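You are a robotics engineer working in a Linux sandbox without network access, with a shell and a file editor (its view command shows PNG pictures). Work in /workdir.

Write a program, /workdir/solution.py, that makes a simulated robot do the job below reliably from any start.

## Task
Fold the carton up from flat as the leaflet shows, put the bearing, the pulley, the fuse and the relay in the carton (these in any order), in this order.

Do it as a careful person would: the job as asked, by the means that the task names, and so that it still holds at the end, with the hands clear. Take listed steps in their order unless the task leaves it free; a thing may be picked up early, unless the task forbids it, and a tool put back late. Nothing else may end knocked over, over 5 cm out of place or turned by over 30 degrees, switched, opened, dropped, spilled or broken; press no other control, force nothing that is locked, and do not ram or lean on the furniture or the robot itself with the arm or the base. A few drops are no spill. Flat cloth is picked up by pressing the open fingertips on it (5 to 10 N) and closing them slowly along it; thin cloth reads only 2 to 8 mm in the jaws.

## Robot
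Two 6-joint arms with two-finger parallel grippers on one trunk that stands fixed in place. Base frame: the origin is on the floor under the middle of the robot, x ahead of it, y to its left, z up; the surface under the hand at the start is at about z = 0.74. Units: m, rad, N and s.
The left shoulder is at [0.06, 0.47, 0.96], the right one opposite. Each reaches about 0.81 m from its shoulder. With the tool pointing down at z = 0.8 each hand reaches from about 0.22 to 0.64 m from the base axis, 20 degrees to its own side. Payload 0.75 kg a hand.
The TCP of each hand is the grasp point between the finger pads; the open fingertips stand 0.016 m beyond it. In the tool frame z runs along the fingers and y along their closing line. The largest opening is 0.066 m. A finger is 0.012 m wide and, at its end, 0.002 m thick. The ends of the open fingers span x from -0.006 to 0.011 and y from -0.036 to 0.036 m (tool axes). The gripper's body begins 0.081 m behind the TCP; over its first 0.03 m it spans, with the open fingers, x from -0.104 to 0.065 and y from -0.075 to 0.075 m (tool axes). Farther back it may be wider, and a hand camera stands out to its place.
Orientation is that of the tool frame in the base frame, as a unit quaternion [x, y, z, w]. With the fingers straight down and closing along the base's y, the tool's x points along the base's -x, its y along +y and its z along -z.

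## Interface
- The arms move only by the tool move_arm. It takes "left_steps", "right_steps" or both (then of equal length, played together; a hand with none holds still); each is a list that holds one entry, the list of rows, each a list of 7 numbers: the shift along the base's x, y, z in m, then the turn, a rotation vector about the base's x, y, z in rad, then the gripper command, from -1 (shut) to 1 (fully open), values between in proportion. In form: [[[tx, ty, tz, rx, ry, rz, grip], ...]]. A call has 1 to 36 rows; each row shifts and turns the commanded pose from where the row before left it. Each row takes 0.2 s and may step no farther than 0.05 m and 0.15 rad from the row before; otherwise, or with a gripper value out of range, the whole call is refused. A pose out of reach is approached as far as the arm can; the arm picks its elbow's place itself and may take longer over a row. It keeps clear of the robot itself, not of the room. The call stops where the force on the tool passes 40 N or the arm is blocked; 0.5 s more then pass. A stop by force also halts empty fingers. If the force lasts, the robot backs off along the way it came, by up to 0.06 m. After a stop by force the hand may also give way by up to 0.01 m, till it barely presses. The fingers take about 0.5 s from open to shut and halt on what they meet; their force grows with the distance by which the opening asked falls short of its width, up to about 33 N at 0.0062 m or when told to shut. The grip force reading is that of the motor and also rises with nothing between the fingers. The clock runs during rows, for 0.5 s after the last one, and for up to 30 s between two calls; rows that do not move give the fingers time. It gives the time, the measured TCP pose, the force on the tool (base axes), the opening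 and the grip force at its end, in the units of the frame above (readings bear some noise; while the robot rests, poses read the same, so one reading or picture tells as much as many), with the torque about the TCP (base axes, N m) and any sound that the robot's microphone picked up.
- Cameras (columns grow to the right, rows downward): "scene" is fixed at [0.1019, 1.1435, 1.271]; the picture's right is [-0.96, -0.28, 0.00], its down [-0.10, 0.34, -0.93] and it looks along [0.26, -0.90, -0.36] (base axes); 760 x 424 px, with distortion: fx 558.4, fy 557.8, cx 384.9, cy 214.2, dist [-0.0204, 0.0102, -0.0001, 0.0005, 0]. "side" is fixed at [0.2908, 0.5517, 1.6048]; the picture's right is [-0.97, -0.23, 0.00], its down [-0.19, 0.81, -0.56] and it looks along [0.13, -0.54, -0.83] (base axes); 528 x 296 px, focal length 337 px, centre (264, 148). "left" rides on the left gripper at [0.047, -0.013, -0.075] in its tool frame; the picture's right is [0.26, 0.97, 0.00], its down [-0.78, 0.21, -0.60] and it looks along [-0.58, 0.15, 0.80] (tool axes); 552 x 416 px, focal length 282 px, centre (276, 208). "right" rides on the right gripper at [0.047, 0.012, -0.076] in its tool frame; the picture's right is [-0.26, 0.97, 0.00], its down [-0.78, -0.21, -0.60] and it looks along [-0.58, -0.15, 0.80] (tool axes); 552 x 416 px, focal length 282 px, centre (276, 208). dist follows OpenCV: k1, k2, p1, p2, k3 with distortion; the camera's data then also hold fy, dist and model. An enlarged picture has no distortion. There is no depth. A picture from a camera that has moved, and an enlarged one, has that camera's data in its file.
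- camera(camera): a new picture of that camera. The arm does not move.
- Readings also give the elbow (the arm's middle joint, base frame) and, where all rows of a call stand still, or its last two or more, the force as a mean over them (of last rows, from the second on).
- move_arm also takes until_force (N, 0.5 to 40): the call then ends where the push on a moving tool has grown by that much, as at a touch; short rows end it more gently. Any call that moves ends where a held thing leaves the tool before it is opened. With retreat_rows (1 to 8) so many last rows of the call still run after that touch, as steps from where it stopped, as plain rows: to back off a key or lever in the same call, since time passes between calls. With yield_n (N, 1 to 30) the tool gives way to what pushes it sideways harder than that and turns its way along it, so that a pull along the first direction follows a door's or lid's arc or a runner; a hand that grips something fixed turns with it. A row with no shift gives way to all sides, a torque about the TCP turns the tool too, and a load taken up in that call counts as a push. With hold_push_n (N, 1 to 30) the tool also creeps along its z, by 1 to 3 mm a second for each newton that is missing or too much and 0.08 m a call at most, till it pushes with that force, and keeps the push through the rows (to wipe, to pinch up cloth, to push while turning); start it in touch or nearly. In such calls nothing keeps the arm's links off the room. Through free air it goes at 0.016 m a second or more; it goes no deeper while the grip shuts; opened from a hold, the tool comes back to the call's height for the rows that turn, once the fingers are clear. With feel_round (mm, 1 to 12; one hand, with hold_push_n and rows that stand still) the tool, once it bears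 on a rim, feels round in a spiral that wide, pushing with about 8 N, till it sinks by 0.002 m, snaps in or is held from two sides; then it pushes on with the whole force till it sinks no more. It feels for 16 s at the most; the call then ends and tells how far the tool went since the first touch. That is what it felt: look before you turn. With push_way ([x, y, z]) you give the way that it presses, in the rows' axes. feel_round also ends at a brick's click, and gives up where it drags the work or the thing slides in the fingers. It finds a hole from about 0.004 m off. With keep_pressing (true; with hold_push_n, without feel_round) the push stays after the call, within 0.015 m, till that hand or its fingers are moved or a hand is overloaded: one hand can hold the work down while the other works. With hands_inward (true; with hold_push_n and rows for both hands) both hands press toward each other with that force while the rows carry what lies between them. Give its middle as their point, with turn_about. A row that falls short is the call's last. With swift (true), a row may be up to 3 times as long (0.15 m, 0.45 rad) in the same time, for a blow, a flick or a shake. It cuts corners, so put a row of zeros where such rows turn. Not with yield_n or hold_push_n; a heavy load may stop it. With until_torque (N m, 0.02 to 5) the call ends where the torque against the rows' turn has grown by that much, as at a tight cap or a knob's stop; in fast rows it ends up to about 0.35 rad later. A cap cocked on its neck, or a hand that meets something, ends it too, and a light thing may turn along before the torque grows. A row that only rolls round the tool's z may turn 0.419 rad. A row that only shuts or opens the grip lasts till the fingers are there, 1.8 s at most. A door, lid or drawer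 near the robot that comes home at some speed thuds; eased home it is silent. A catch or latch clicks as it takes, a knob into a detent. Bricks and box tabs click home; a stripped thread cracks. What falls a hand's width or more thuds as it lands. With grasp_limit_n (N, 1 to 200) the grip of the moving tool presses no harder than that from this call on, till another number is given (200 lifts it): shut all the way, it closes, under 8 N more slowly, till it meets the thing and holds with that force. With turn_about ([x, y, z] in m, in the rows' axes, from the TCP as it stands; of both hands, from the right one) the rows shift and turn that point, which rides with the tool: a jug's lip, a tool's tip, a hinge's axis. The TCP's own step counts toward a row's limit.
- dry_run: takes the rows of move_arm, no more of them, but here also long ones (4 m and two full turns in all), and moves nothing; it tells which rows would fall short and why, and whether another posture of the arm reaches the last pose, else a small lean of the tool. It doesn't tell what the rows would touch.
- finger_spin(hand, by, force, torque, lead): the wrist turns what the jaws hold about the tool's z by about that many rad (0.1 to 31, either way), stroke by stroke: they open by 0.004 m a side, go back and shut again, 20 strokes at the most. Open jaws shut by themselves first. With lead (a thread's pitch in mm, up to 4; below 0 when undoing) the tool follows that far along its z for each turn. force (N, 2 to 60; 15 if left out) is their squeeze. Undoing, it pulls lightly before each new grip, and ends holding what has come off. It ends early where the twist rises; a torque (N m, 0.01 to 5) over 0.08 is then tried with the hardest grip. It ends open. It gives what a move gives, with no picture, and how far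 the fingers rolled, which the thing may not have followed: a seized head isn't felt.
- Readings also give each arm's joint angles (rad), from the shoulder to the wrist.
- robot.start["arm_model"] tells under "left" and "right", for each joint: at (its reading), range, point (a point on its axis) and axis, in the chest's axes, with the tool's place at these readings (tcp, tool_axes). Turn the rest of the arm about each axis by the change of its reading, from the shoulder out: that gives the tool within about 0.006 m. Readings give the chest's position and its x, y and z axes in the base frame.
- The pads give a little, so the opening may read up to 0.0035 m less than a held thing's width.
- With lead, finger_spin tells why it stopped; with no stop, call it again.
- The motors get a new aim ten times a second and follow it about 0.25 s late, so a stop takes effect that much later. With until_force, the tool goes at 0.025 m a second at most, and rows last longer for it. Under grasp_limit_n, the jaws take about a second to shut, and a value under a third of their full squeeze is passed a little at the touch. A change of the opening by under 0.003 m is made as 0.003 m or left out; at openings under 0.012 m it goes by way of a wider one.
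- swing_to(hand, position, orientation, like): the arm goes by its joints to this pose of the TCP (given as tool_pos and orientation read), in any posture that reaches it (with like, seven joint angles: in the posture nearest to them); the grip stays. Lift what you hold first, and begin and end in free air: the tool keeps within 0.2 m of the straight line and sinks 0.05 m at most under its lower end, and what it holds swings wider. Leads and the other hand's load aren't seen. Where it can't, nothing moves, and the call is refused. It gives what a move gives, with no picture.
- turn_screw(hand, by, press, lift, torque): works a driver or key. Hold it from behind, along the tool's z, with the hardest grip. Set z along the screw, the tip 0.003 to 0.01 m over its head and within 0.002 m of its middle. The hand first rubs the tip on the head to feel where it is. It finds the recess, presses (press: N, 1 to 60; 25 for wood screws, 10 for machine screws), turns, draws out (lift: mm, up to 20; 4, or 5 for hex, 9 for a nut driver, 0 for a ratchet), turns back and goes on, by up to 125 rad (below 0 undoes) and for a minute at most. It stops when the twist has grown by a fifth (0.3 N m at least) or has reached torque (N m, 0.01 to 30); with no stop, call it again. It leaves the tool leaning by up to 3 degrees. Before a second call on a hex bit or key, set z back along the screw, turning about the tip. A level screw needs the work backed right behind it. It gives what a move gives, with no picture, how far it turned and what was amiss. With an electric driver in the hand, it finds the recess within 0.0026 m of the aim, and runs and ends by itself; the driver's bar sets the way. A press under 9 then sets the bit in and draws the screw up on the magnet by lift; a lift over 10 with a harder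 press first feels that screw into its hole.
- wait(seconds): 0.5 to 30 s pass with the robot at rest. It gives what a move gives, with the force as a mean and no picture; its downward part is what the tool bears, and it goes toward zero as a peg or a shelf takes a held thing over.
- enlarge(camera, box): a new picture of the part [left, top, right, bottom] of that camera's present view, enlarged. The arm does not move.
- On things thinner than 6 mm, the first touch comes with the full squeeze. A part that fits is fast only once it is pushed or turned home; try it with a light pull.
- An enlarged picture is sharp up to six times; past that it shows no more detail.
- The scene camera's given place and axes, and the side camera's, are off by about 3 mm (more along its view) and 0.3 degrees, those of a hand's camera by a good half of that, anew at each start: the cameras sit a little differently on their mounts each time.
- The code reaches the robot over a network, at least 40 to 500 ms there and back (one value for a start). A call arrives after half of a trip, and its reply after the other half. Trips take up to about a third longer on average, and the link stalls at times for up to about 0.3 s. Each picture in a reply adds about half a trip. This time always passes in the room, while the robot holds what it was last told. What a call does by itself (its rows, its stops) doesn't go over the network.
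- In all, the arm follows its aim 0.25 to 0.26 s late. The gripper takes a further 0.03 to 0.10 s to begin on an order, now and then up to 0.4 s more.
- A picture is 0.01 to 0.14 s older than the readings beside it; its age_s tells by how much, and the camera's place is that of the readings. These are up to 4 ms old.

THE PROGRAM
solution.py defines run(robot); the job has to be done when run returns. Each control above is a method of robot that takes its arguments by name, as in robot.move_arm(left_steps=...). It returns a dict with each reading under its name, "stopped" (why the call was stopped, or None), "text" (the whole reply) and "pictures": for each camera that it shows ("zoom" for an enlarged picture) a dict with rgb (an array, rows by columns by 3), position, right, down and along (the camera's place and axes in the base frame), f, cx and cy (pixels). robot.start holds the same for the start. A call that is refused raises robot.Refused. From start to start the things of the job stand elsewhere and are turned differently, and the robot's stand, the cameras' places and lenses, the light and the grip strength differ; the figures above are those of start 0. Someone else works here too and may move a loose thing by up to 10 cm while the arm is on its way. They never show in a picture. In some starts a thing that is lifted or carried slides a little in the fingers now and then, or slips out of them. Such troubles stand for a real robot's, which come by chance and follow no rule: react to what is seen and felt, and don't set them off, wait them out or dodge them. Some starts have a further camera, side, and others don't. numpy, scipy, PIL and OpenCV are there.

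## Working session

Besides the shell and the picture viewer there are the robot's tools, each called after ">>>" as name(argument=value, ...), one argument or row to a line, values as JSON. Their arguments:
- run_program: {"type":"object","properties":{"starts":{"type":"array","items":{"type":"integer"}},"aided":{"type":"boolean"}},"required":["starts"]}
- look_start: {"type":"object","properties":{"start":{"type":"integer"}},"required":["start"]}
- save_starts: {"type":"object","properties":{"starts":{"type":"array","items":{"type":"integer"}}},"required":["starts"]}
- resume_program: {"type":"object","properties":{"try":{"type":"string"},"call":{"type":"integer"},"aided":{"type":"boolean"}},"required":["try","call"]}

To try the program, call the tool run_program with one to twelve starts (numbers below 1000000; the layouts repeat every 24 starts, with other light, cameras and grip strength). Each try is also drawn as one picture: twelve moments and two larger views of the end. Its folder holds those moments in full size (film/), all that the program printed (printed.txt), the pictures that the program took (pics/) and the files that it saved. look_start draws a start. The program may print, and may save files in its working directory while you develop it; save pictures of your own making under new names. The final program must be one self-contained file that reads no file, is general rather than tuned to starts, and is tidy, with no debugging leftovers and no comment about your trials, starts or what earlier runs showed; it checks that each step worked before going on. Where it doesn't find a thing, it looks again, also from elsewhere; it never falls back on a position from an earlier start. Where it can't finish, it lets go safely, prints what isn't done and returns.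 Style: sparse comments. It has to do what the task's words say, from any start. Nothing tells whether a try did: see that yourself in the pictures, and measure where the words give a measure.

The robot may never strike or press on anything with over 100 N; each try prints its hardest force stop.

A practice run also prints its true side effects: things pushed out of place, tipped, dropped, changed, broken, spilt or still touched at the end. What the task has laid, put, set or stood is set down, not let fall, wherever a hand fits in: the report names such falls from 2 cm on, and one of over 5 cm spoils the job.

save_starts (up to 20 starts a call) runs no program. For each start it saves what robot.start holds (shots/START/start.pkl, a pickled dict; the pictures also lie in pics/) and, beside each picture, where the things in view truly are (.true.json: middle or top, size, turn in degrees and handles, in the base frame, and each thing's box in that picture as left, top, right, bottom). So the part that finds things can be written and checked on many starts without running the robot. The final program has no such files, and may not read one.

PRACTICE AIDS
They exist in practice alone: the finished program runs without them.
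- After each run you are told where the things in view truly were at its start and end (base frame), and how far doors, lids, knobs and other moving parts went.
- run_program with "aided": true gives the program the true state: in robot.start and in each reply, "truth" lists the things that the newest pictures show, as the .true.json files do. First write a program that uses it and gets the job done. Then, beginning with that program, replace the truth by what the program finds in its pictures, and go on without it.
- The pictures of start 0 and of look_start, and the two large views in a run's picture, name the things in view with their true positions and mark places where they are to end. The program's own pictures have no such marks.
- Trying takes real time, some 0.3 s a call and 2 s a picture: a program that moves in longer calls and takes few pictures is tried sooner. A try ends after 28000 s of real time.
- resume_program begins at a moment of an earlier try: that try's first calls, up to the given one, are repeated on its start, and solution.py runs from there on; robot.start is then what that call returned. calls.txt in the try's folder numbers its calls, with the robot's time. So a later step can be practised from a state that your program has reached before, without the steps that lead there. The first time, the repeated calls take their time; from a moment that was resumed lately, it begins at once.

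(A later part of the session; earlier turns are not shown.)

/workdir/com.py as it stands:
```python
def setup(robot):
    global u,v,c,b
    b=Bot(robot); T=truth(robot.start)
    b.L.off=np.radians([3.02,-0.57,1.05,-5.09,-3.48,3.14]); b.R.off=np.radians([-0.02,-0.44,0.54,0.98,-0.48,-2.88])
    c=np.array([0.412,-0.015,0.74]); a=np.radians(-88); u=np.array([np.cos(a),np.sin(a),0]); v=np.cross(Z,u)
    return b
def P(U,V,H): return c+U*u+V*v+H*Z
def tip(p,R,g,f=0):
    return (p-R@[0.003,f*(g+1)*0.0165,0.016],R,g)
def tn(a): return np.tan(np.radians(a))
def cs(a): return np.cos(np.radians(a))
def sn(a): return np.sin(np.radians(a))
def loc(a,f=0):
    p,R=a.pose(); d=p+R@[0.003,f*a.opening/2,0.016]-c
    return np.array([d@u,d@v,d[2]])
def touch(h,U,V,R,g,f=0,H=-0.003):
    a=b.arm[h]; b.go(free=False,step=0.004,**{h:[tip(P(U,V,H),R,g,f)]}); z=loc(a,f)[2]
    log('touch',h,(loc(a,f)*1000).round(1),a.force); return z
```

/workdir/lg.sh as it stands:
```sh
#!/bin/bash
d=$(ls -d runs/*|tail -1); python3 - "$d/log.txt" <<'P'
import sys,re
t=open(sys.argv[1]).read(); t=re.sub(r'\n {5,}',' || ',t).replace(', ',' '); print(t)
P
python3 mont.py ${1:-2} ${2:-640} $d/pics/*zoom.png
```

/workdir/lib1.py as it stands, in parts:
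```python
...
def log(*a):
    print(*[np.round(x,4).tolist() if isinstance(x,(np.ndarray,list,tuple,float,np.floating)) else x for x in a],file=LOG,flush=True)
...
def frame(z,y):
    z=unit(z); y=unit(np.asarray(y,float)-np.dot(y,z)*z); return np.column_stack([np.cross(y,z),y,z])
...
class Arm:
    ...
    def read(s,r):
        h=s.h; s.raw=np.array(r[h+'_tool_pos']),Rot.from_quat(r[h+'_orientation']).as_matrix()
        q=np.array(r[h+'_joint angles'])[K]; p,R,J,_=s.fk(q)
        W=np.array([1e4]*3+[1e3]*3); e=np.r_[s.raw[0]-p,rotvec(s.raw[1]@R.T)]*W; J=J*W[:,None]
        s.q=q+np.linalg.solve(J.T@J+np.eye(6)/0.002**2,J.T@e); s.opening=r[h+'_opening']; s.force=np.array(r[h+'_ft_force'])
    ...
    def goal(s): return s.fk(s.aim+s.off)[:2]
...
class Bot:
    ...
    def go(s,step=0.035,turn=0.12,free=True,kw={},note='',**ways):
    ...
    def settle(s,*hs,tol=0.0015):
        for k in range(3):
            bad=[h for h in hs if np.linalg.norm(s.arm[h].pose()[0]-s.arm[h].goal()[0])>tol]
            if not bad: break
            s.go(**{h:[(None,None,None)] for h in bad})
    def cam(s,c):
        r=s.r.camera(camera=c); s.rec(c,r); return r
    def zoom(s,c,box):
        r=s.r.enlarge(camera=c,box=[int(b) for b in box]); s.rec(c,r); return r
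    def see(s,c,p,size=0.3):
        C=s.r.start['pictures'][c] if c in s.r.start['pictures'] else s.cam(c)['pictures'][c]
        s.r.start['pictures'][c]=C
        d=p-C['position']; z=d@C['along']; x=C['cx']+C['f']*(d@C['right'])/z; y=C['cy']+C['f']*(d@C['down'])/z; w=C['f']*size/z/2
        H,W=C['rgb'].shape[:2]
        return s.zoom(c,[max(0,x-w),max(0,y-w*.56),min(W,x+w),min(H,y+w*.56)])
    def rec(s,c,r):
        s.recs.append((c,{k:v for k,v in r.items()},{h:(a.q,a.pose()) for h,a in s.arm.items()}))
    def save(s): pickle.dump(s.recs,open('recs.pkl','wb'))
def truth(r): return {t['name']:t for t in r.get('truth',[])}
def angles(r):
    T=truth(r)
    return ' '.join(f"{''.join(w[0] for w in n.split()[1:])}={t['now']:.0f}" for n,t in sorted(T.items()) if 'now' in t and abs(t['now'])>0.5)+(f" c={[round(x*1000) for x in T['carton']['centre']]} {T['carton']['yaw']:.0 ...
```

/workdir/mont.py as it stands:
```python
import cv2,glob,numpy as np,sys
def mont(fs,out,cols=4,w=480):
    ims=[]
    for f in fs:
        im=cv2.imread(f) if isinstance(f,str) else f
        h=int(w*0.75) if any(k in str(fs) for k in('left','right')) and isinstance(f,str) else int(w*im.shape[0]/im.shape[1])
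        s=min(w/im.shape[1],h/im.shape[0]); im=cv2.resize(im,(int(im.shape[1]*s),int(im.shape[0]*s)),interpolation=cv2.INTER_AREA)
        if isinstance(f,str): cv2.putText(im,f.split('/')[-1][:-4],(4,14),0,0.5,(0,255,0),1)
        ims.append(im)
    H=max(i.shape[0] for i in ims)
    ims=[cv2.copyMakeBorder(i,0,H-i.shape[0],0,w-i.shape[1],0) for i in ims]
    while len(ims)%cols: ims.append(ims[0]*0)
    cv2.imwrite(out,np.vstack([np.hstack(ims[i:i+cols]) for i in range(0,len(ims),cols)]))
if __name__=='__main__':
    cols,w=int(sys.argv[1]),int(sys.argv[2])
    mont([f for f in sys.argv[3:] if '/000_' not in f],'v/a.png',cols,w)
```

>>> run_program(
  starts=[4],
  aided=true,
)

```text
start 4: the program crashed; ended at 20 s after 17 calls; force stops 0; side effects: carton45 is still touched; carton45 front is still touched; picture: runs/016_start4/film.png
truly, at the start (base frame, m): carton middle [0.412, -0.015, 0.741], turned -88.0 degrees; bearing middle [0.458, 0.274, 0.75], turned 107.0 degrees; carton inside top [0.416, -0.014, 0.743], turned -88.0 degrees; pulley middle [0.488, 0.381, 0.755], turned 166.0 degrees; fuse middle [0.283, -0.354, 0.754], turned 149.0 degrees; relay middle [0.627, -0.362, 0.756], turned 27.0 degrees; carton left front ear middle [0.302, 0.131, 0.741], turned to 0.0 degrees (shut 90.0, open 0.0); carton left outer wall middle [0.407, 0.133, 0.741], turned to 0.0 degrees (shut 90.0, open 0.0); carton left wall top middle [0.405, 0.165, 0.741], turned to 0.0 degrees (shut 90.0, open 0.0); carton left inner wall middle [0.404, 0.197, 0.741], turned to 0.0 degrees (shut 90.0, open 0.0); carton right front ear middle [0.314, -0.168, 0.741], turned to 0.0 degrees (shut 90.0, open 0.0); carton front wall middle [0.307, -0.019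, 0.741], turned to 0.0 degrees (shut 90.0, open 0.0); carton right outer wall middle [0.418, -0.162, 0.741], turned to 0.0 degrees (shut 90.0, open 0.0); carton right wall top middle [0.42, -0.194, 0.741], turned to 0.0 degrees (shut 90.0, open 0.0); carton right inner wall middle [0.421, -0.226, 0.741], turned to 0.0 degrees (shut 90.0, open 0.0); carton left back ear middle [0.511, 0.139, 0.741], turned to 0.0 degrees (shut 90.0, open 0.0)
truly, at the end (base frame, m): carton middle [0.411, -0.015, 0.742], turned -88.0 degrees; bearing middle [0.458, 0.274, 0.75], turned 107.0 degrees; carton inside top [0.415, -0.015, 0.743], turned -88.0 degrees; pulley middle [0.488, 0.381, 0.755], turned 166.0 degrees; fuse middle [0.283, -0.354, 0.754], turned 149.0 degrees; relay middle [0.627, -0.362, 0.756], turned 27.0 degrees; carton front wall middle [0.305, -0.019, 0.741], turned to 0.1 degrees (shut 90.0, open 0.0); carton left front ear middle [0.301, 0.13, 0.742], turned to 0.1 degrees (shut 90.0, open 0.0); carton left outer wall middle [0.405, 0.132, 0.742], turned to 0.0 degrees (shut 90.0, open 0.0); carton left wall top middle [0.404, 0.165, 0.742], turned to -0.0 degrees (shut 90.0, open 0.0); carton left inner wall middle [0.402, 0.196, 0.742], turned to -0.0 degrees (shut 90.0, open 0.0); carton right front ear middle [0.313, -0.169, 0.742], turned to 0.0 degrees (shut 90.0, open 0.0); carton back wall middle [0.517, -0.011, 0.742], turned to -0.0 degrees (shut 90.0, open 0.0); carton right outer wall middle [0.417, -0.162, 0.742], turned to 0.0 degrees (shut 90.0, open 0.0); carton left back ear middle [0.509, 0.139, 0.742], turned to 0.0 degrees (shut 90.0, open 0.0); carton right wall top middle [0.419, -0.195, 0.742], turned to -0.0 degrees (shut 90.0,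 open 0.0)
truly, parts that move: carton left front ear turns from 90 (shut) to 0 (open) degrees: 0 at the start, 0 to 0.1 on the way, 0.1 at the end; carton left outer wall turns from 90 (shut) to 0 (open) degrees: 0 at the start, 0 to 0 on the way, 0 at the end; carton left wall top turns from 90 (shut) to 0 (open) degrees: 0 at the start, 0 to 0 on the way, -0 at the end; carton left inner wall turns from 90 (shut) to 0 (open) degrees: 0 at the start, 0 to 0 on the way, -0 at the end; carton right front ear turns from 90 (shut) to 0 (open) degrees: 0 at the start, 0 to 0 on the way, 0 at the end; carton front wall turns from 90 (shut) to 0 (open) degrees: 0 at the start, 0 to 8 on the way, 0.1 at the end; carton right outer wall turns from 90 (shut) to 0 (open) degrees: 0 at the start, 0 to 0 on the way, 0 at the end; carton right wall top turns from 90 (shut) to 0 (open) degrees: 0 at the start, 0 to 0 on the way, -0 at the end
Traceback (most recent call last):
  File "solution.py", line 151, in run
    b.go(left=[(p,S,g)],free=False,turn=.04,note=str(t)); log(a.opening,b.last['left_gripper_force'])
    ~~~~^^^^^^^^^^^^^^^^^^^^^^^^^^^^^^^^^^^^^^^^^^^^^^^^
  File "solution.py", line 71, in go
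    rows={h:s.arm[h].rows(w,step,turn) for h,w in ways.items()}
            ~~~~~~~~~~~~~^^^^^^^^^^^^^
  File "solution.py", line 58, in rows
    if e>1e-3: raise RuntimeError(f'UNREACH {s.h} {P} {e} {q}')
               ^^^^^^^^^^^^^^^^^^^^^^^^^^^^^^^^^^^^^^^^^^^^^^^^
RuntimeError: UNREACH left [0.32125751 0.02778937 0.776728  ] 0.0222725713014414 [ 0.77389629  1.23167838  0.55025241  0.67844552  1.89935022 -0.76191428]
```

```bash
cd /workdir; ./lg.sh 3 500
```

```text
app l err [-0.8 1.9 -0.3] F [0 -2 4] || c=[412 -15 741] -88 0
down l err [0.4 0.0 0.7] F [-1 0 6] || c=[412 -15 741] -88 0
press l err [0.6 0.0 1.4] F [-2 4 13] || c=[412 -15 741] -88 0
[-49.9068 -72.0449 6.3354] [-50.2351 -137.6588 2.989]
close l err [-2.2 -0.8 1.2] F [-5 7 15] || c=[411 -15 742] -88 0
0.0588 2.8
close l err [-3.2 -0.9 0.8] F [-2 1 23] || c=[411 -15 741] -88 0
0.0563 4.7
[-48.9302 -80.6025 5.5092]
2 l err [-0.2 -0.1 -0.6] F [-8 9 19] || fw=4 c=[411 -15 742] -88 0
0.0561 3.8
7 l err [-0.3 -0.2 -0.6] F [-8 8 18] || fw=8 c=[411 -15 741] -88 0
0.0561 3.9
15 l err [0.4 -0.6 -1.2] F [-7 6 15] || c=[411 -15 742] -88 0
0.054 0.1
25 l err [0.4 -1.3 -1.5] F [-10 5 19] || c=[411 -15 742] -88 0
0.0531 0.1
35 l err [0.1 -2.4 -2.1] F [-9 1 20] || c=[411 -15 742] -88 0
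0.0529 0.1
```

View /workdir/v/a.png

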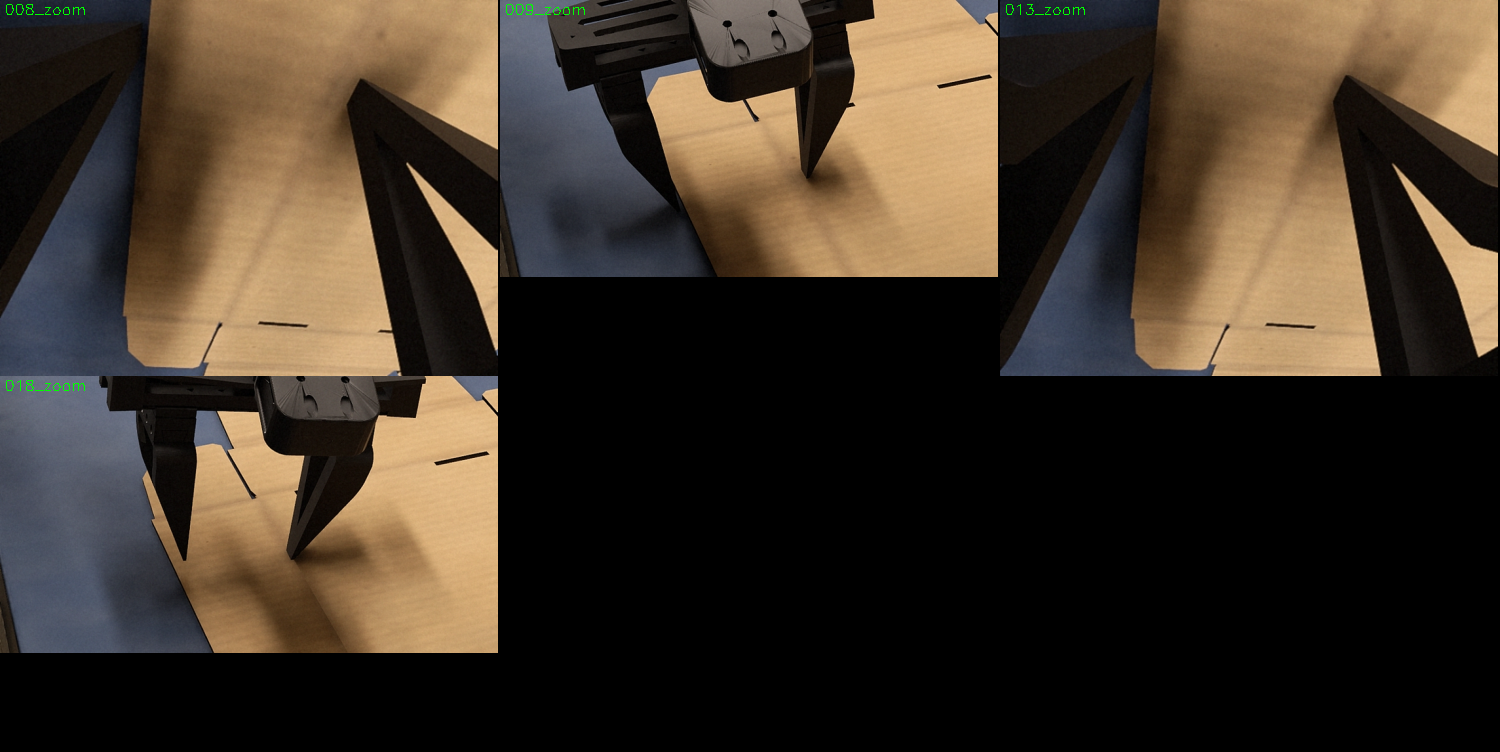

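```bash
cd /workdir
cat > e6.py <<'E'
def run(robot):
    b=setup(robot); b.cam('side'); U0=-.08; a=b.L
    def R(t): return frame(-Z*cs(t)-v*sn(t),v)
    Vi=-.0715
    b.go(left=[tip(P(U0,Vi,.12),R(-4),1,1),tip(P(U0,Vi,.02),R(-4),1,1)],note='app')
    b.settle('left')
    b.go(left=[tip(P(U0,Vi,.006),R(-4),1,1)],free=False,step=.004,note='down')
    a.push=-6*Z
    b.go(left=[tip(P(U0,Vi,.005),R(-4),1,1)],free=False,step=.004,note='press')
    log(loc(a,1)*1000,loc(a,-1)*1000)
    g=.058/.033-1
    b.go(left=[(None,None,g)]*4,free=False,note='close'); log(a.opening,b.last['left_gripper_force'])
    a.push=-20*Z
    b.go(left=[(None,None,g)]*2,free=False,note='press')
    g=-1
    b.go(left=[(None,None,g)]*8,free=False,note='close',kw=dict(grasp_limit_n=12)); log(a.opening,b.last['left_gripper_force'])
    b.zoom('left',[100,100,452,416])
    pi=loc(a,1); log(pi*1000); go_=a.opening/.033-1
    for t in (2,7,12,18,25,32,38):
        p,S,_=tip(P(*pi),R(t),go_,1)
        b.go(left=[(p,S,g)],free=False,turn=.04,note=str(t)); log(a.opening,b.last['left_gripper_force'])
        if t in(18,38): b.see('scene',P(U0,-.1,.02),.25)
    a.push=0*Z
    b.go(left=[(None,None,1)]*3,free=False,note='open')
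    b.go(left=[(a.goal()[0]+.06*Z-.04*v,None,1)],free=False,note='up')
    b.see('scene',P(U0,-.1,.02),.25)
    b.last=robot.wait(seconds=10); log(angles(b.last))
    b.save()
E
cat lib1.py com.py e6.py > solution.py
```

```text
(no output)
```

>>> run_program(
  starts=[4],
  aided=true,
)

```text
start 4: the program ran to its end; ended at 37 s after 22 calls; force stops 1, the hardest at 49 N; side effects: none; picture: runs/017_start4/film.png
truly, at the start (base frame, m): carton middle [0.412, -0.015, 0.741], turned -88.0 degrees; bearing middle [0.458, 0.274, 0.75], turned 107.0 degrees; carton inside top [0.416, -0.014, 0.743], turned -88.0 degrees; pulley middle [0.488, 0.381, 0.755], turned 166.0 degrees; fuse middle [0.283, -0.354, 0.754], turned 149.0 degrees; relay middle [0.627, -0.362, 0.756], turned 27.0 degrees; carton left front ear middle [0.302, 0.131, 0.741], turned to 0.0 degrees (shut 90.0, open 0.0); carton left outer wall middle [0.407, 0.133, 0.741], turned to 0.0 degrees (shut 90.0, open 0.0); carton left wall top middle [0.405, 0.165, 0.741], turned to 0.0 degrees (shut 90.0, open 0.0); carton left inner wall middle [0.404, 0.197, 0.741], turned to 0.0 degrees (shut 90.0, open 0.0); carton right front ear middle [0.314, -0.168, 0.741], turned to 0.0 degrees (shut 90.0, open 0.0); carton front wall middle [0.307, -0.019, 0.741], turned to 0.0 degrees (shut 90.0, open 0.0); carton right outer wall middle [0.418, -0.162, 0.741], turned to 0.0 degrees (shut 90.0, open 0.0); carton right wall top middle [0.42, -0.194, 0.741], turned to 0.0 degrees (shut 90.0, open 0.0); carton right inner wall middle [0.421, -0.226, 0.741], turned to 0.0 degrees (shut 90.0, open 0.0); carton left back ear middle [0.511, 0.139, 0.741], turned to 0.0 degrees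 (shut 90.0, open 0.0)
truly, at the end (base frame, m): carton middle [0.418, -0.015, 0.741], turned -89.0 degrees; bearing middle [0.458, 0.274, 0.75], turned 107.0 degrees; carton inside top [0.422, -0.015, 0.743], turned -89.0 degrees; pulley middle [0.488, 0.381, 0.755], turned 166.0 degrees; fuse middle [0.283, -0.354, 0.754], turned 149.0 degrees; relay middle [0.627, -0.362, 0.756], turned 27.0 degrees; carton front wall middle [0.312, -0.017, 0.742], turned to 0.0 degrees (shut 90.0, open 0.0); carton left front ear middle [0.311, 0.133, 0.742], turned to 0.6 degrees (shut 90.0, open 0.0); carton left outer wall middle [0.415, 0.133, 0.742], turned to 0.1 degrees (shut 90.0, open 0.0); carton left wall top middle [0.414, 0.165, 0.742], turned to -0.0 degrees (shut 90.0, open 0.0); carton left inner wall middle [0.414, 0.197, 0.742], turned to -0.0 degrees (shut 90.0, open 0.0); carton right front ear middle [0.316, -0.166, 0.742], turned to 0.3 degrees (shut 90.0, open 0.0); carton back wall middle [0.523, -0.013, 0.742], turned to 0.0 degrees (shut 90.0, open 0.0); carton right outer wall middle [0.42, -0.162, 0.742], turned to 0.5 degrees (shut 90.0, open 0.0); carton left back ear middle [0.519, 0.137, 0.742], turned to 0.0 degrees (shut 90.0, open 0.0); carton right wall top middle [0.421, -0.195, 0.742], turned to -0.1 degrees (shut 90.0, open 0.0)
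truly, parts that move: carton left front ear turns from 90 (shut) to 0 (open) degrees: 0 at the start, 0 to 0.6 on the way, 0.6 at the end; carton left outer wall turns from 90 (shut) to 0 (open) degrees: 0 at the start, 0 to 0.2 on the way, 0.1 at the end; carton left wall top turns from 90 (shut) to 0 (open) degrees: 0 at the start, 0 to 0 on the way, -0 at the end; carton left inner wall turns from 90 (shut) to 0 (open) degrees: 0 at the start, 0 to 0 on the way, -0 at the end; carton right front ear turns from 90 (shut) to 0 (open) degrees: 0 at the start, 0 to 0.3 on the way, 0.3 at the end; carton front wall turns from 90 (shut) to 0 (open) degrees: 0 at the start, 0 to 5.7 on the way, 0 at the end; carton right outer wall turns from 90 (shut) to 0 (open) degrees: 0 at the start, 0 to 0.8 on the way, 0.5 at the end; carton right wall top turns from 90 (shut) to 0 (open) degrees: 0 at the start, -0.1 to 0 on the way, -0.1 at the end
```

```bash
cd /workdir; ./lg.sh 4 400
```

```text
app l err [-0.9 1.6 -0.4] F [1 -2 4] || c=[412 -15 741] -88 0
down l err [0.9 -0.6 1.6] F [-4 6 6] || c=[412 -15 741] -88 0
press l err [1.1 -0.6 2.4] F [-4 7 15] || c=[412 -15 741] -88 0
[-79.2338 -70.4339 7.432] [-79.3695 -136.1707 2.7984]
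close l err [-2.1 -1.7 2.0] F [-6 9 16] || c=[412 -15 741] -88 0
0.0586 1.7
press l err [-1.8 -1.4 2.0] F [1 -3 36] || c=[412 -15 741] -88 0
close l err [-7.3 -1.7 1.4] F [-6 6 35] || c=[412 -15 741] -88 0
0.047 9.5
[-78.1566 -88.4296 5.5641]
2 l err [-0.5 -0.0 0.0] F [-11 11 26] || fw=4 c=[412 -15 742] -88 0
0.0468 9.3
7 l err [-0.6 -0.4 0.2] F [-11 9 25] || fw=6 c=[412 -15 742] -88 0
0.047 10.7
12 l err [11.6 1.4 -3.1] F [2 -5 18] || c=[410 -14 742] -88 0
0.0162 0.0
18 l err [14.0 4.3 -6.9] F [-2 -1 16] || c=[405 -10 742] -87 0
0.0 14.6
25 l err [12.4 4.8 -9.0] F [-4 -2 19] || c=[404 -9 742] -88 0
0.0 15.3
32 l err [11.1 5.2 -11.4] F [-6 -1 21] || c=[404 -7 742] -88 0
0.0 15.3
38 l err [9.7 4.8 -12.9] F [-8 -1 23] || c=[404 -7 742] -88 0
0.0 15.3
STOP stopped in row 2 (left hand): the force on the tool passed its limit at 49 N (the readings
open l err [0.0 0.0 0.0] F [-3 2 1] || lfe=1 row=1 c=[417 -14 741] -89 0
up l err [4.3 -4.3 4.6] F [9 -11 -4] || lfe=1 c=[418 -15 741] -89 0
lfe=1 c=[418 -15 741] -89 0
```

View /workdir/v/a.png

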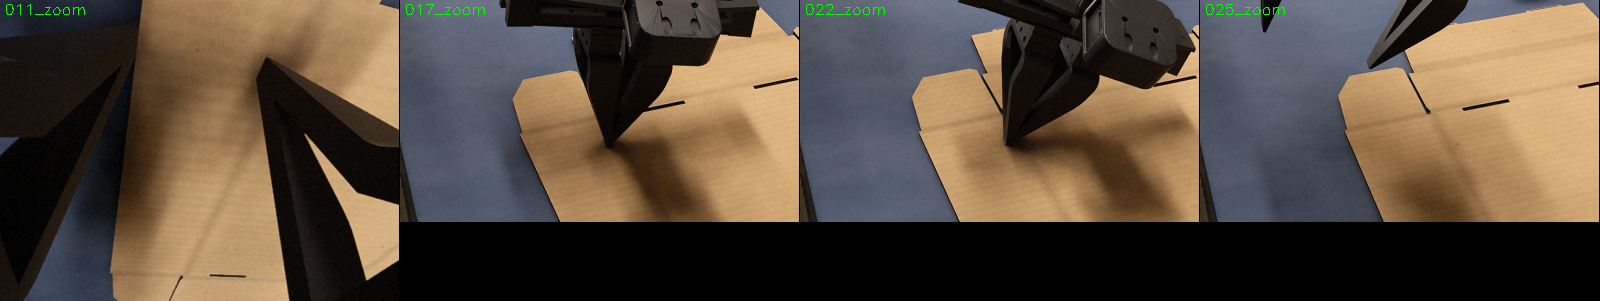

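```bash
cd /workdir; cat >> com.py <<'E'
def relocate():
    global c,u,v
    T=truth(b.last)['carton']; c=np.array([*T['centre'][:2],.74]); a=np.radians(T['yaw']); u=np.array([np.cos(a),np.sin(a),0]); v=np.cross(Z,u)
def ang(n):
    return truth(b.last)['carton '+n]['now']
E
cat > e6.py <<'E'
def run(robot):
    b=setup(robot); b.cam('side'); U0=-.08; a=b.L
    def R(t): return frame(-Z*cs(t)-v*sn(t),v)
    Vi=-.0715
    for trial in 'ABC':
        a.push=0*Z
        b.go(left=[tip(P(U0,Vi,.08),R(-4),1,1),tip(P(U0,Vi,.02),R(-4),1,1)])
        b.settle('left')
        b.go(left=[tip(P(U0,Vi,.006),R(-4),1,1)],free=False,step=.004)
        a.push=-6*Z
        b.go(left=[tip(P(U0,Vi,.005),R(-4),1,1)],free=False,step=.004)
        g=.059/.033-1
        b.go(left=[(None,None,g)]*3,free=False)
        a.push=-20*Z; g=-1
        b.go(left=[(None,None,None)]*2,free=False)
        b.go(left=[(None,None,g)]*6,free=False,kw=dict(grasp_limit_n=5)); log(trial,a.opening,b.last['left_gripper_force'])
        pi=loc(a,1); go_=a.opening/.033-1
        def turn(t,rate=.04,**kw):
            p,S,_=tip(P(*pi),R(t),go_,1)
            b.go(left=[(p,S,g)],free=False,turn=rate,kw=kw); log(t,b.last['t'],'wall',ang('front wall'),a.opening,b.last['left_gripper_force'],(loc(a,-1)*1000).round(1))
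        if trial=='A':
            turn(3)
            for k in range(4): b.last=robot.wait(seconds=1); log(b.last['t'],ang('front wall'))
            for t in (5,7,9,11,13): turn(t)
        if trial=='B': turn(25,.14)
        if trial=='C':
            turn(1); turn(1,grasp_limit_n=12)
            for t in (5,9,13,17,21,25): turn(t)
        b.see('scene',P(U0,-.1,.02),.25)
        a.push=0*Z
        b.go(left=[(a.goal()[0]+.03*Z,None,-1)],free=False)
        b.go(left=[(a.goal()[0]+.03*Z,None,1)],free=False,note='up'); relocate()
    b.save()
E
cat lib1.py com.py e6.py > solution.py
```

```text
(no output)
```

>>> run_program(
  starts=[4],
  aided=true,
)

```text
start 4: the program ran to its end; ended at 68 s after 50 calls; force stops 1, the hardest at 43 N; side effects: none; picture: runs/018_start4/film.png
truly, at the start (base frame, m): carton middle [0.412, -0.015, 0.741], turned -88.0 degrees; bearing middle [0.458, 0.274, 0.75], turned 107.0 degrees; carton inside top [0.416, -0.014, 0.743], turned -88.0 degrees; pulley middle [0.488, 0.381, 0.755], turned 166.0 degrees; fuse middle [0.283, -0.354, 0.754], turned 149.0 degrees; relay middle [0.627, -0.362, 0.756], turned 27.0 degrees; carton left front ear middle [0.302, 0.131, 0.741], turned to 0.0 degrees (shut 90.0, open 0.0); carton left outer wall middle [0.407, 0.133, 0.741], turned to 0.0 degrees (shut 90.0, open 0.0); carton left wall top middle [0.405, 0.165, 0.741], turned to 0.0 degrees (shut 90.0, open 0.0); carton left inner wall middle [0.404, 0.197, 0.741], turned to 0.0 degrees (shut 90.0, open 0.0); carton right front ear middle [0.314, -0.168, 0.741], turned to 0.0 degrees (shut 90.0, open 0.0); carton front wall middle [0.307, -0.019, 0.741], turned to 0.0 degrees (shut 90.0, open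 0.0); carton right outer wall middle [0.418, -0.162, 0.741], turned to 0.0 degrees (shut 90.0, open 0.0); carton right wall top middle [0.42, -0.194, 0.741], turned to 0.0 degrees (shut 90.0, open 0.0); carton right inner wall middle [0.421, -0.226, 0.741], turned to 0.0 degrees (shut 90.0, open 0.0); carton left back ear middle [0.511, 0.139, 0.741], turned to 0.0 degrees (shut 90.0, open 0.0)
truly, at the end (base frame, m): carton middle [0.388, 0.009, 0.741], turned -87.0 degrees; bearing middle [0.458, 0.274, 0.75], turned 107.0 degrees; carton inside top [0.392, 0.01, 0.743], turned -87.0 degrees; pulley middle [0.488, 0.381, 0.755], turned 166.0 degrees; fuse middle [0.283, -0.354, 0.754], turned 149.0 degrees; relay middle [0.627, -0.362, 0.756], turned 27.0 degrees; carton front wall middle [0.282, 0.003, 0.742], turned to 0.0 degrees (shut 90.0, open 0.0); carton left front ear middle [0.275, 0.153, 0.742], turned to 0.4 degrees (shut 90.0, open 0.0); carton left outer wall middle [0.379, 0.157, 0.742], turned to 0.0 degrees (shut 90.0, open 0.0); carton left wall top middle [0.378, 0.189, 0.742], turned to -0.0 degrees (shut 90.0, open 0.0); carton left inner wall middle [0.376, 0.221, 0.742], turned to -0.0 degrees (shut 90.0, open 0.0); carton back wall middle [0.493, 0.015, 0.742], turned to 0.0 degrees (shut 90.0, open 0.0); carton right front ear middle [0.292, -0.146, 0.742], turned to 0.3 degrees (shut 90.0, open 0.0); carton left back ear middle [0.483, 0.165, 0.742], turned to 0.0 degrees (shut 90.0, open 0.0); carton right outer wall middle [0.396, -0.138, 0.742], turned to 0.0 degrees (shut 90.0, open 0.0); carton right wall top middle [0.398, -0.17, 0.742], turned to -0.0 degrees (shut 90.0, open 0.0)
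truly, parts that move: carton left front ear turns from 90 (shut) to 0 (open) degrees: 0 at the start, 0 to 0.4 on the way, 0.4 at the end; carton left outer wall turns from 90 (shut) to 0 (open) degrees: 0 at the start, 0 to 0.3 on the way, 0 at the end; carton left wall top turns from 90 (shut) to 0 (open) degrees: 0 at the start, 0 to 0 on the way, -0 at the end; carton left inner wall turns from 90 (shut) to 0 (open) degrees: 0 at the start, 0 to 0 on the way, -0 at the end; carton right front ear turns from 90 (shut) to 0 (open) degrees: 0 at the start, 0 to 0.3 on the way, 0.3 at the end; carton front wall turns from 90 (shut) to 0 (open) degrees: 0 at the start, 0 to 0.1 on the way, 0 at the end; carton right outer wall turns from 90 (shut) to 0 (open) degrees: 0 at the start, 0 to 0.4 on the way, 0 at the end; carton right wall top turns from 90 (shut) to 0 (open) degrees: 0 at the start, 0 to 0 on the way, -0 at the end
```

```bash
cd /workdir; ./lg.sh 4 400
```

```text
STOP stopped in row 1 (left hand): the force on the tool passed its limit at 43 N (the readings
A 0.0477 1.0
3 13.1 wall 0.0 0.0254 0.5 [-80.5 -117.8 6.1]
14.8 0.1
16.5 0.1
18.2 0.1
19.8 0.1
5 20.7 wall 0.0 0.0 24.6 [-82.2 -100.0 5.7]
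7 21.8 wall 0.0 0.0 25.2 [-82.3 -99.9 5.7]
9 22.7 wall 0.0 0.0 25.0 [-82.9 -100.3 5.8]
11 23.6 wall 0.0 0.0 24.9 [-83.0 -100.4 5.7]
13 24.5 wall 0.0 0.0 25.0 [-83.0 -100.4 5.7]
up l err [3.2 -5.1 5.0] F [1 0 -6] || c=[402 -9 741] -87 0
B 0.0477 3.9
25 39.9 wall 0.1 0.0225 0.0 [-82.0 -109.4 13.1]
up l err [2.0 -2.1 -1.7] F [1 -1 -6] || c=[397 1 741] -87 0
C 0.0445 6.7
1 57.1 wall -0.0 0.0439 4.8 [-79.6 -135.6 5.3]
1 58.0 wall -0.0 0.0416 7.7 [-79.7 -133.4 5.5]
5 59.2 wall 0.1 0.0283 0.6 [-79.5 -120.7 6.9]
9 60.3 wall -0.0 0.0137 1.9 [-80.4 -108.4 7.0]
13 61.4 wall 0.0 0.0 1.5 [-82.4 -98.2 5.8]
17 62.5 wall 0.0 0.0 1.1 [-83.3 -98.6 5.7]
21 63.6 wall 0.0 0.0 0.0 [-83.1 -98.6 6.1]
25 64.7 wall 0.0 0.0 0.2 [-83.5 -98.6 5.7]
up l err [1.3 -1.0 -1.6] F [0 -2 -7] || c=[388 9 741] -87 0
```

```bash
cd /workdir
cat > e7.py <<'E'
def run(robot):
    b=setup(robot); b.cam('side'); a=b.L
    RH=frame(-Z-tn(15)*u,-v); V0=-.1
    RL=frame(-Z+tn(20)*u,-u)
    b.go(right=[tip(P(0.05,V0,.15),RH,-1),tip(P(.04,V0,.02),RH,-1)],left=[tip(P(-.2,V0,.15),RL,1,1),tip(P(-.196,V0,.018),RL,1,1)],note='app')
    b.settle('left','right')
    h=touch('right',.04,V0,RH,-1,H=0.001)
    b.R.push=-15*Z
    b.go(right=[tip(P(.04,V0,h),RH,-1)],free=False,note='hold')
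    h=touch('left',-.196,V0,RL,1,1,H=0.001)
    def st(pts,n='',step=.006):
        b.go(left=[tip(P(U,V0,h+H),RL,1,1) for U,H in pts],free=False,step=step); log(n,'at',((loc(b.L,1)-[0,0,h])*1000).round(1),b.L.force.round(),angles(b.last))
    def arc(t,r): return (-.1147-r*cs(t),r*sn(t))
    st([(-.188,-.0005)]); st([(-.183,-.0005)]); st([(-.18,-.0005)])
    b.see('scene',P(-.15,-.1,.03),.25)
    for t in (3,6,10,15,20,28,36,45):
        st([arc(t,.066)],t,.004)
    b.see('scene',P(-.15,-.1,.03),.25)
    st([arc(45,.09)],'off')
    b.see('scene',P(-.15,-.1,.03),.25)
    b.last=robot.wait(seconds=5); log(angles(b.last))
    if ang('left front ear')>8:
      for A in (70,90,120):
        st([arc(45,.1),(-.21,.004),(-.19,.003),arc(10,.05)]+[arc(t,.05) for t in range(20,A+1,10)],A,.012)
        st([arc(t,.05) for t in range(A,19,-10)]+[(-.2,.02)],'off',.012)
    b.see('scene',P(-.15,-.1,.03),.25)
    for k in range(2): b.last=robot.wait(seconds=10); log(angles(b.last))
    b.save()
E
cat lib1.py com.py e7.py > solution.py
```

```text
(no output)
```

>>> run_program(
  starts=[4],
  aided=true,
)

```text
start 4: the program ran to its end; ended at 53 s after 26 calls; force stops 0; side effects: carton45 front is still touched; picture: runs/019_start4/film.png
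truly, at the start (base frame, m): carton middle [0.412, -0.015, 0.741], turned -88.0 degrees; bearing middle [0.458, 0.274, 0.75], turned 107.0 degrees; carton inside top [0.416, -0.014, 0.743], turned -88.0 degrees; pulley middle [0.488, 0.381, 0.755], turned 166.0 degrees; fuse middle [0.283, -0.354, 0.754], turned 149.0 degrees; relay middle [0.627, -0.362, 0.756], turned 27.0 degrees; carton left front ear middle [0.302, 0.131, 0.741], turned to 0.0 degrees (shut 90.0, open 0.0); carton left outer wall middle [0.407, 0.133, 0.741], turned to 0.0 degrees (shut 90.0, open 0.0); carton left wall top middle [0.405, 0.165, 0.741], turned to 0.0 degrees (shut 90.0, open 0.0); carton left inner wall middle [0.404, 0.197, 0.741], turned to 0.0 degrees (shut 90.0, open 0.0); carton right front ear middle [0.314, -0.168, 0.741], turned to 0.0 degrees (shut 90.0, open 0.0); carton front wall middle [0.307, -0.019, 0.741], turned to 0.0 degrees (shut 90.0, open 0.0); carton right outer wall middle [0.418, -0.162, 0.741], turned to 0.0 degrees (shut 90.0, open 0.0); carton right wall top middle [0.42, -0.194, 0.741], turned to 0.0 degrees (shut 90.0, open 0.0); carton right inner wall middle [0.421, -0.226, 0.741], turned to 0.0 degrees (shut 90.0, open 0.0); carton left back ear middle [0.511, 0.139, 0.741], turned to 0.0 degrees (shut 90.0, open 0.0)
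truly, at the end (base frame, m): carton middle [0.413, -0.015, 0.741], turned -88.0 degrees; bearing middle [0.458, 0.274, 0.75], turned 107.0 degrees; carton inside top [0.417, -0.015, 0.743], turned -88.0 degrees; pulley middle [0.488, 0.381, 0.755], turned 166.0 degrees; fuse middle [0.283, -0.354, 0.754], turned 149.0 degrees; relay middle [0.627, -0.362, 0.756], turned 27.0 degrees; carton front wall middle [0.307, -0.019, 0.741], turned to -0.0 degrees (shut 90.0, open 0.0); carton left front ear middle [0.302, 0.13, 0.742], turned to 0.0 degrees (shut 90.0, open 0.0); carton right front ear middle [0.314, -0.168, 0.742], turned to 0.1 degrees (shut 90.0, open 0.0); carton left wall top middle [0.405, 0.165, 0.741], turned to -0.0 degrees (shut 90.0, open 0.0); carton left outer wall middle [0.407, 0.133, 0.741], turned to -0.0 degrees (shut 90.0, open 0.0); carton left inner wall middle [0.404, 0.197, 0.741], turned to 0.0 degrees (shut 90.0, open 0.0); carton right outer wall middle [0.418, -0.162, 0.742], turned to 0.0 degrees (shut 90.0, open 0.0); carton right wall top middle [0.42, -0.195, 0.742], turned to -0.0 degrees (shut 90.0, open 0.0); carton right inner wall middle [0.421, -0.226, 0.742], turned to -0.0 degrees (shut 90.0, open 0.0); carton back wall middle [0.518, -0.011, 0.741], turned to -0.0 degrees (shut 90.0, open 0.0)
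truly, parts that move: carton left front ear turns from 90 (shut) to 0 (open) degrees: 0 at the start, 0 to 0 on the way, 0 at the end; carton left outer wall turns from 90 (shut) to 0 (open) degrees: 0 at the start, 0 to 0 on the way, -0 at the end; carton left wall top turns from 90 (shut) to 0 (open) degrees: 0 at the start, 0 to 0 on the way, -0 at the end; carton left inner wall turns from 90 (shut) to 0 (open) degrees: 0 at the start, 0 to 0 on the way, 0 at the end; carton right front ear turns from 90 (shut) to 0 (open) degrees: 0 at the start, 0 to 0.1 on the way, 0.1 at the end; carton front wall turns from 90 (shut) to 0 (open) degrees: 0 at the start, 0 to 0 on the way, -0 at the end; carton right outer wall turns from 90 (shut) to 0 (open) degrees: 0 at the start, 0 to 0 on the way, 0 at the end; carton right wall top turns from 90 (shut) to 0 (open) degrees: 0 at the start, 0 to 0 on the way, -0 at the end
```

```bash
cd /workdir; ./lg.sh 4 400
```

```text
app r err [0.1 -0.6 -1.4] F [1 1 4]
app l err [-0.7 -0.2 -2.4] F [1 -2 4] || c=[412 -15 741] -88 0
touch right [39.4 -100.4 2.7] [-1.6 -3.1 7.2]
hold r err [-0.6 0.3 -0.3] F [2 5 16] || c=[413 -14 742] -88 0
touch left [-196.5 -101.0 2.8] [-0.3 3.4 11.3]
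 at [-195.9 -101.1 -0.2] [-12.0 16.0 16.0]  c=[413 -15 742] -88 0
 at [-195.6 -101.0 -0.1] [-14.0 22.0 22.0]  c=[413 -15 742] -88 0
 at [-195.4 -100.8 -0.0] [-16.0 26.0 26.0]  c=[413 -15 742] -88 0
3 at [-194.2 -100.4 7.5] [5.0 -5.0 -4.0]  c=[413 -15 741] -88 0
6 at [-195.1 -99.4 7.5] [4.0 -2.0 1.0]  c=[413 -15 741] -88 0
10 at [-194.5 -100.0 15.7] [4.0 -4.0 -6.0]  c=[413 -15 741] -88 0
15 at [-194.3 -101.0 19.8] [2.0 -1.0 -6.0]  c=[413 -15 741] -88 0
20 at [-193.6 -101.7 25.7] [-1.0 -1.0 -7.0]  c=[413 -15 741] -88 0
28 at [-191.5 -101.7 33.0] [-0.0 0.0 -6.0]  c=[413 -15 741] -88 0
36 at [-186.6 -100.9 41.0] [0.0 -1.0 -6.0]  c=[413 -15 741] -88 0
45 at [-179.0 -101.1 48.9] [0.0 0.0 -7.0]  c=[413 -15 741] -88 0
off at [-195.4 -100.6 66.5] [6.0 -6.0 -5.0]  c=[413 -15 741] -88 0
 c=[413 -15 741] -88 0
 c=[413 -15 741] -88 0
 c=[413 -15 741] -88 0
```

View /workdir/v/a.png

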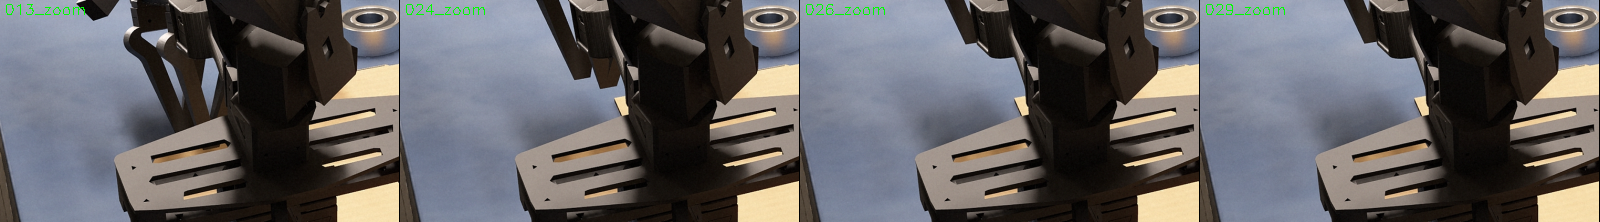

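```bash
cd /workdir; ls runs/019_start4; cut -c1-330 runs/019_start4/calls.txt | sed -n 6,16p; python3 - <<'E'
import pickle,numpy as np
R=pickle.load(open('runs/019_start4/recs.pkl','rb'))
for c,r,a in R[1:3]:
    print(r['text'][:900]); print(a['left'][0])
E
```

```text
calls.txt
film
film.png
log.txt
pics
printed.txt
recs.pkl
solution.py
6 9.1 s move_arm
7 10.8 s move_arm
8 11.9 s move_arm
9 12.8 s move_arm
10 13.7 s move_arm
11 14.4 s enlarge
12 15.6 s move_arm
13 16.4 s move_arm
14 17.5 s move_arm
15 18.7 s move_arm
16 19.8 s move_arm
6.76 times; it has an f, cx and cy of its own
[0.73860326 0.46247638 2.06372988 0.67600255 0.49042264 0.30412362]
6.76 times; it has an f, cx and cy of its own
[0.7713867  0.36211845 1.99684397 0.50631298 0.63053807 0.52998148]
```

```bash
cd /workdir
python3 - <<'E'
s=open('e7.py').read()
s=s.replace("tn(20)*u,-u","tn(14)*u,-u").replace("-.196","-.1905").replace("st([(-.188,-.0005)]); st([(-.183,-.0005)]); st([(-.18,-.0005)])","st([(-.186,.0005)]); st([(-.182,.001)])")
s=s.replace("b.see('scene',P(-.15,-.1,.03),.25)","b.see('side',P(-.15,-.1,.03),.25)").replace("RL,1,1,H=0.001","RL,1,1,H=0.0015")
open('e7.py','w').write(s)
s=open('lib1.py').read()
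s=s.replace("r=s.r.enlarge(camera=c,box=[int(b) for b in box]); s.rec(c,r)","r=s.r.enlarge(camera=c,box=[int(b) for b in box]); s.rec(c,r)")
open('lib1.py','w').write(s)
E
cat lib1.py com.py e7.py > solution.py
```

```text
(no output)
```

>>> run_program(
  starts=[4],
  aided=true,
)

```text
start 4: the program ran to its end; ended at 77 s after 30 calls; force stops 1, the hardest at 40 N; side effects: carton45 front is still touched; picture: runs/020_start4/film.png
truly, at the start (base frame, m): carton middle [0.412, -0.015, 0.741], turned -88.0 degrees; bearing middle [0.458, 0.274, 0.75], turned 107.0 degrees; carton inside top [0.416, -0.014, 0.743], turned -88.0 degrees; pulley middle [0.488, 0.381, 0.755], turned 166.0 degrees; fuse middle [0.283, -0.354, 0.754], turned 149.0 degrees; relay middle [0.627, -0.362, 0.756], turned 27.0 degrees; carton left front ear middle [0.302, 0.131, 0.741], turned to 0.0 degrees (shut 90.0, open 0.0); carton left outer wall middle [0.407, 0.133, 0.741], turned to 0.0 degrees (shut 90.0, open 0.0); carton left wall top middle [0.405, 0.165, 0.741], turned to 0.0 degrees (shut 90.0, open 0.0); carton left inner wall middle [0.404, 0.197, 0.741], turned to 0.0 degrees (shut 90.0, open 0.0); carton right front ear middle [0.314, -0.168, 0.741], turned to 0.0 degrees (shut 90.0, open 0.0); carton front wall middle [0.307, -0.019, 0.741], turned to 0.0 degrees (shut 90.0, open 0.0); carton right outer wall middle [0.418, -0.162, 0.741], turned to 0.0 degrees (shut 90.0, open 0.0); carton right wall top middle [0.42, -0.194, 0.741], turned to 0.0 degrees (shut 90.0, open 0.0); carton right inner wall middle [0.421, -0.226, 0.741], turned to 0.0 degrees (shut 90.0, open 0.0); carton left back ear middle [0.511, 0.139, 0.741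], turned to 0.0 degrees (shut 90.0, open 0.0)
truly, at the end (base frame, m): carton middle [0.422, -0.041, 0.741], turned -83.0 degrees; bearing middle [0.458, 0.274, 0.75], turned 107.0 degrees; carton inside top [0.426, -0.041, 0.743], turned -83.0 degrees; pulley middle [0.488, 0.381, 0.755], turned 166.0 degrees; fuse middle [0.283, -0.354, 0.754], turned 149.0 degrees; relay middle [0.627, -0.362, 0.756], turned 27.0 degrees; carton front wall middle [0.318, -0.053, 0.741], turned to -0.0 degrees (shut 90.0, open 0.0); carton left front ear middle [0.303, 0.087, 0.764], turned to 40.9 degrees (shut 90.0, open 0.0); carton left inner wall middle [0.398, 0.169, 0.742], turned to -0.0 degrees (shut 90.0, open 0.0); carton left wall top middle [0.402, 0.138, 0.742], turned to -0.0 degrees (shut 90.0, open 0.0); carton left outer wall middle [0.406, 0.106, 0.742], turned to 0.0 degrees (shut 90.0, open 0.0); carton right front ear middle [0.336, -0.202, 0.742], turned to 0.2 degrees (shut 90.0, open 0.0); carton right outer wall middle [0.439, -0.188, 0.742], turned to 0.1 degrees (shut 90.0, open 0.0); carton right wall top middle [0.443, -0.22, 0.742], turned to 0.0 degrees (shut 90.0, open 0.0); carton left back ear middle [0.509, 0.119, 0.742], turned to 0.0 degrees (shut 90.0, open 0.0); carton back wall middle [0.527, -0.029, 0.742], turned to 0.0 degrees (shut 90.0, open 0.0)
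truly, parts that move: carton left front ear turns from 90 (shut) to 0 (open) degrees: 0 at the start, 0 to 78.4 on the way, 40.9 at the end; carton left outer wall turns from 90 (shut) to 0 (open) degrees: 0 at the start, 0 to 0.2 on the way, 0 at the end; carton left wall top turns from 90 (shut) to 0 (open) degrees: 0 at the start, 0 to 0 on the way, -0 at the end; carton left inner wall turns from 90 (shut) to 0 (open) degrees: 0 at the start, 0 to 0 on the way, -0 at the end; carton right front ear turns from 90 (shut) to 0 (open) degrees: 0 at the start, 0 to 0.2 on the way, 0.2 at the end; carton front wall turns from 90 (shut) to 0 (open) degrees: 0 at the start, 0 to 0 on the way, -0 at the end; carton right outer wall turns from 90 (shut) to 0 (open) degrees: 0 at the start, 0 to 0.1 on the way, 0.1 at the end; carton right wall top turns from 90 (shut) to 0 (open) degrees: 0 at the start, 0 to 0 on the way, 0 at the end
```

```bash
cd /workdir; ./lg.sh 4 400
```

```text
app r err [0.0 -0.8 -2.0] F [-1 0 3]
app l err [-0.9 -0.0 -1.5] F [0 -1 4] || c=[412 -15 741] -88 0
touch right [39.1 -100.4 2.7] [0.6 -0.2 5.1]
hold r err [-0.6 0.7 -0.4] F [2 5 18] || c=[413 -15 742] -88 0
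touch left [-190.9 -99.8 2.7] [-6.5 7.7 10.2]
 at [-190.5 -99.6 0.0] [-8.0 11.0 7.0]  c=[413 -15 742] -88 0
 at [-188.9 -99.5 -0.1] [-9.0 12.0 8.0]  c=[413 -15 742] -88 0
3 at [-188.4 -99.4 -0.1] [2.0 3.0 -5.0]  c=[413 -15 742] -88 0
6 at [-188.5 -99.2 3.5] [-0.0 4.0 -7.0] lfe=3 c=[413 -15 742] -88 0
10 at [-188.1 -99.3 6.9] [-0.0 6.0 -8.0] lfe=6 c=[413 -15 742] -88 0
15 at [-187.5 -99.3 12.8] [-2.0 5.0 -8.0] lfe=10 c=[413 -15 742] -88 0
20 at [-185.9 -99.2 18.4] [-2.0 5.0 -6.0] lfe=15 c=[413 -15 742] -88 0
28 at [-183.5 -99.0 25.9] [-3.0 7.0 -6.0] lfe=22 c=[413 -16 742] -88 0
36 at [-178.5 -98.9 35.7] [-3.0 8.0 -3.0] lfe=30 c=[413 -16 742] -88 0
45 at [-171.8 -98.7 45.1] [-5.0 10.0 1.0] lfe=39 c=[413 -16 742] -88 0
off at [-178.3 -100.5 62.7] [5.0 -6.0 -6.0] lfe=16 c=[413 -16 742] -88 0
lfe=16 c=[413 -16 742] -88 0
70 at [-134.7 -98.9 45.8] [-5.0 7.0 1.0] lfe=69 c=[413 -17 742] -88 0
off at [-200.7 -98.9 19.3] [7.0 -7.0 -5.0] lfe=33 c=[413 -17 742] -88 0
90 at [-124.9 -92.8 49.6] [-9.0 20.0 5.0] lfe=78 c=[414 -19 742] -88 0
off at [-200.9 -99.6 19.5] [5.0 -7.0 -5.0] lfe=39 c=[414 -19 742] -88 0
STOP stopped in row 27 (right hand): the force on the tool passed its limit at 40 N (the readin
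120 at [-113.5 -76.6 48.4] [1.0 -1.0 -1.0] lfe=74 c=[426 -35 742] -89 0
off at [-195.3 -96.8 29.0] [7.0 -7.0 -5.0] lfe=41 c=[422 -41 742] -83 0
lfe=41 c=[422 -41 742] -83 0
lfe=41 c=[422 -41 741] -83 0
```

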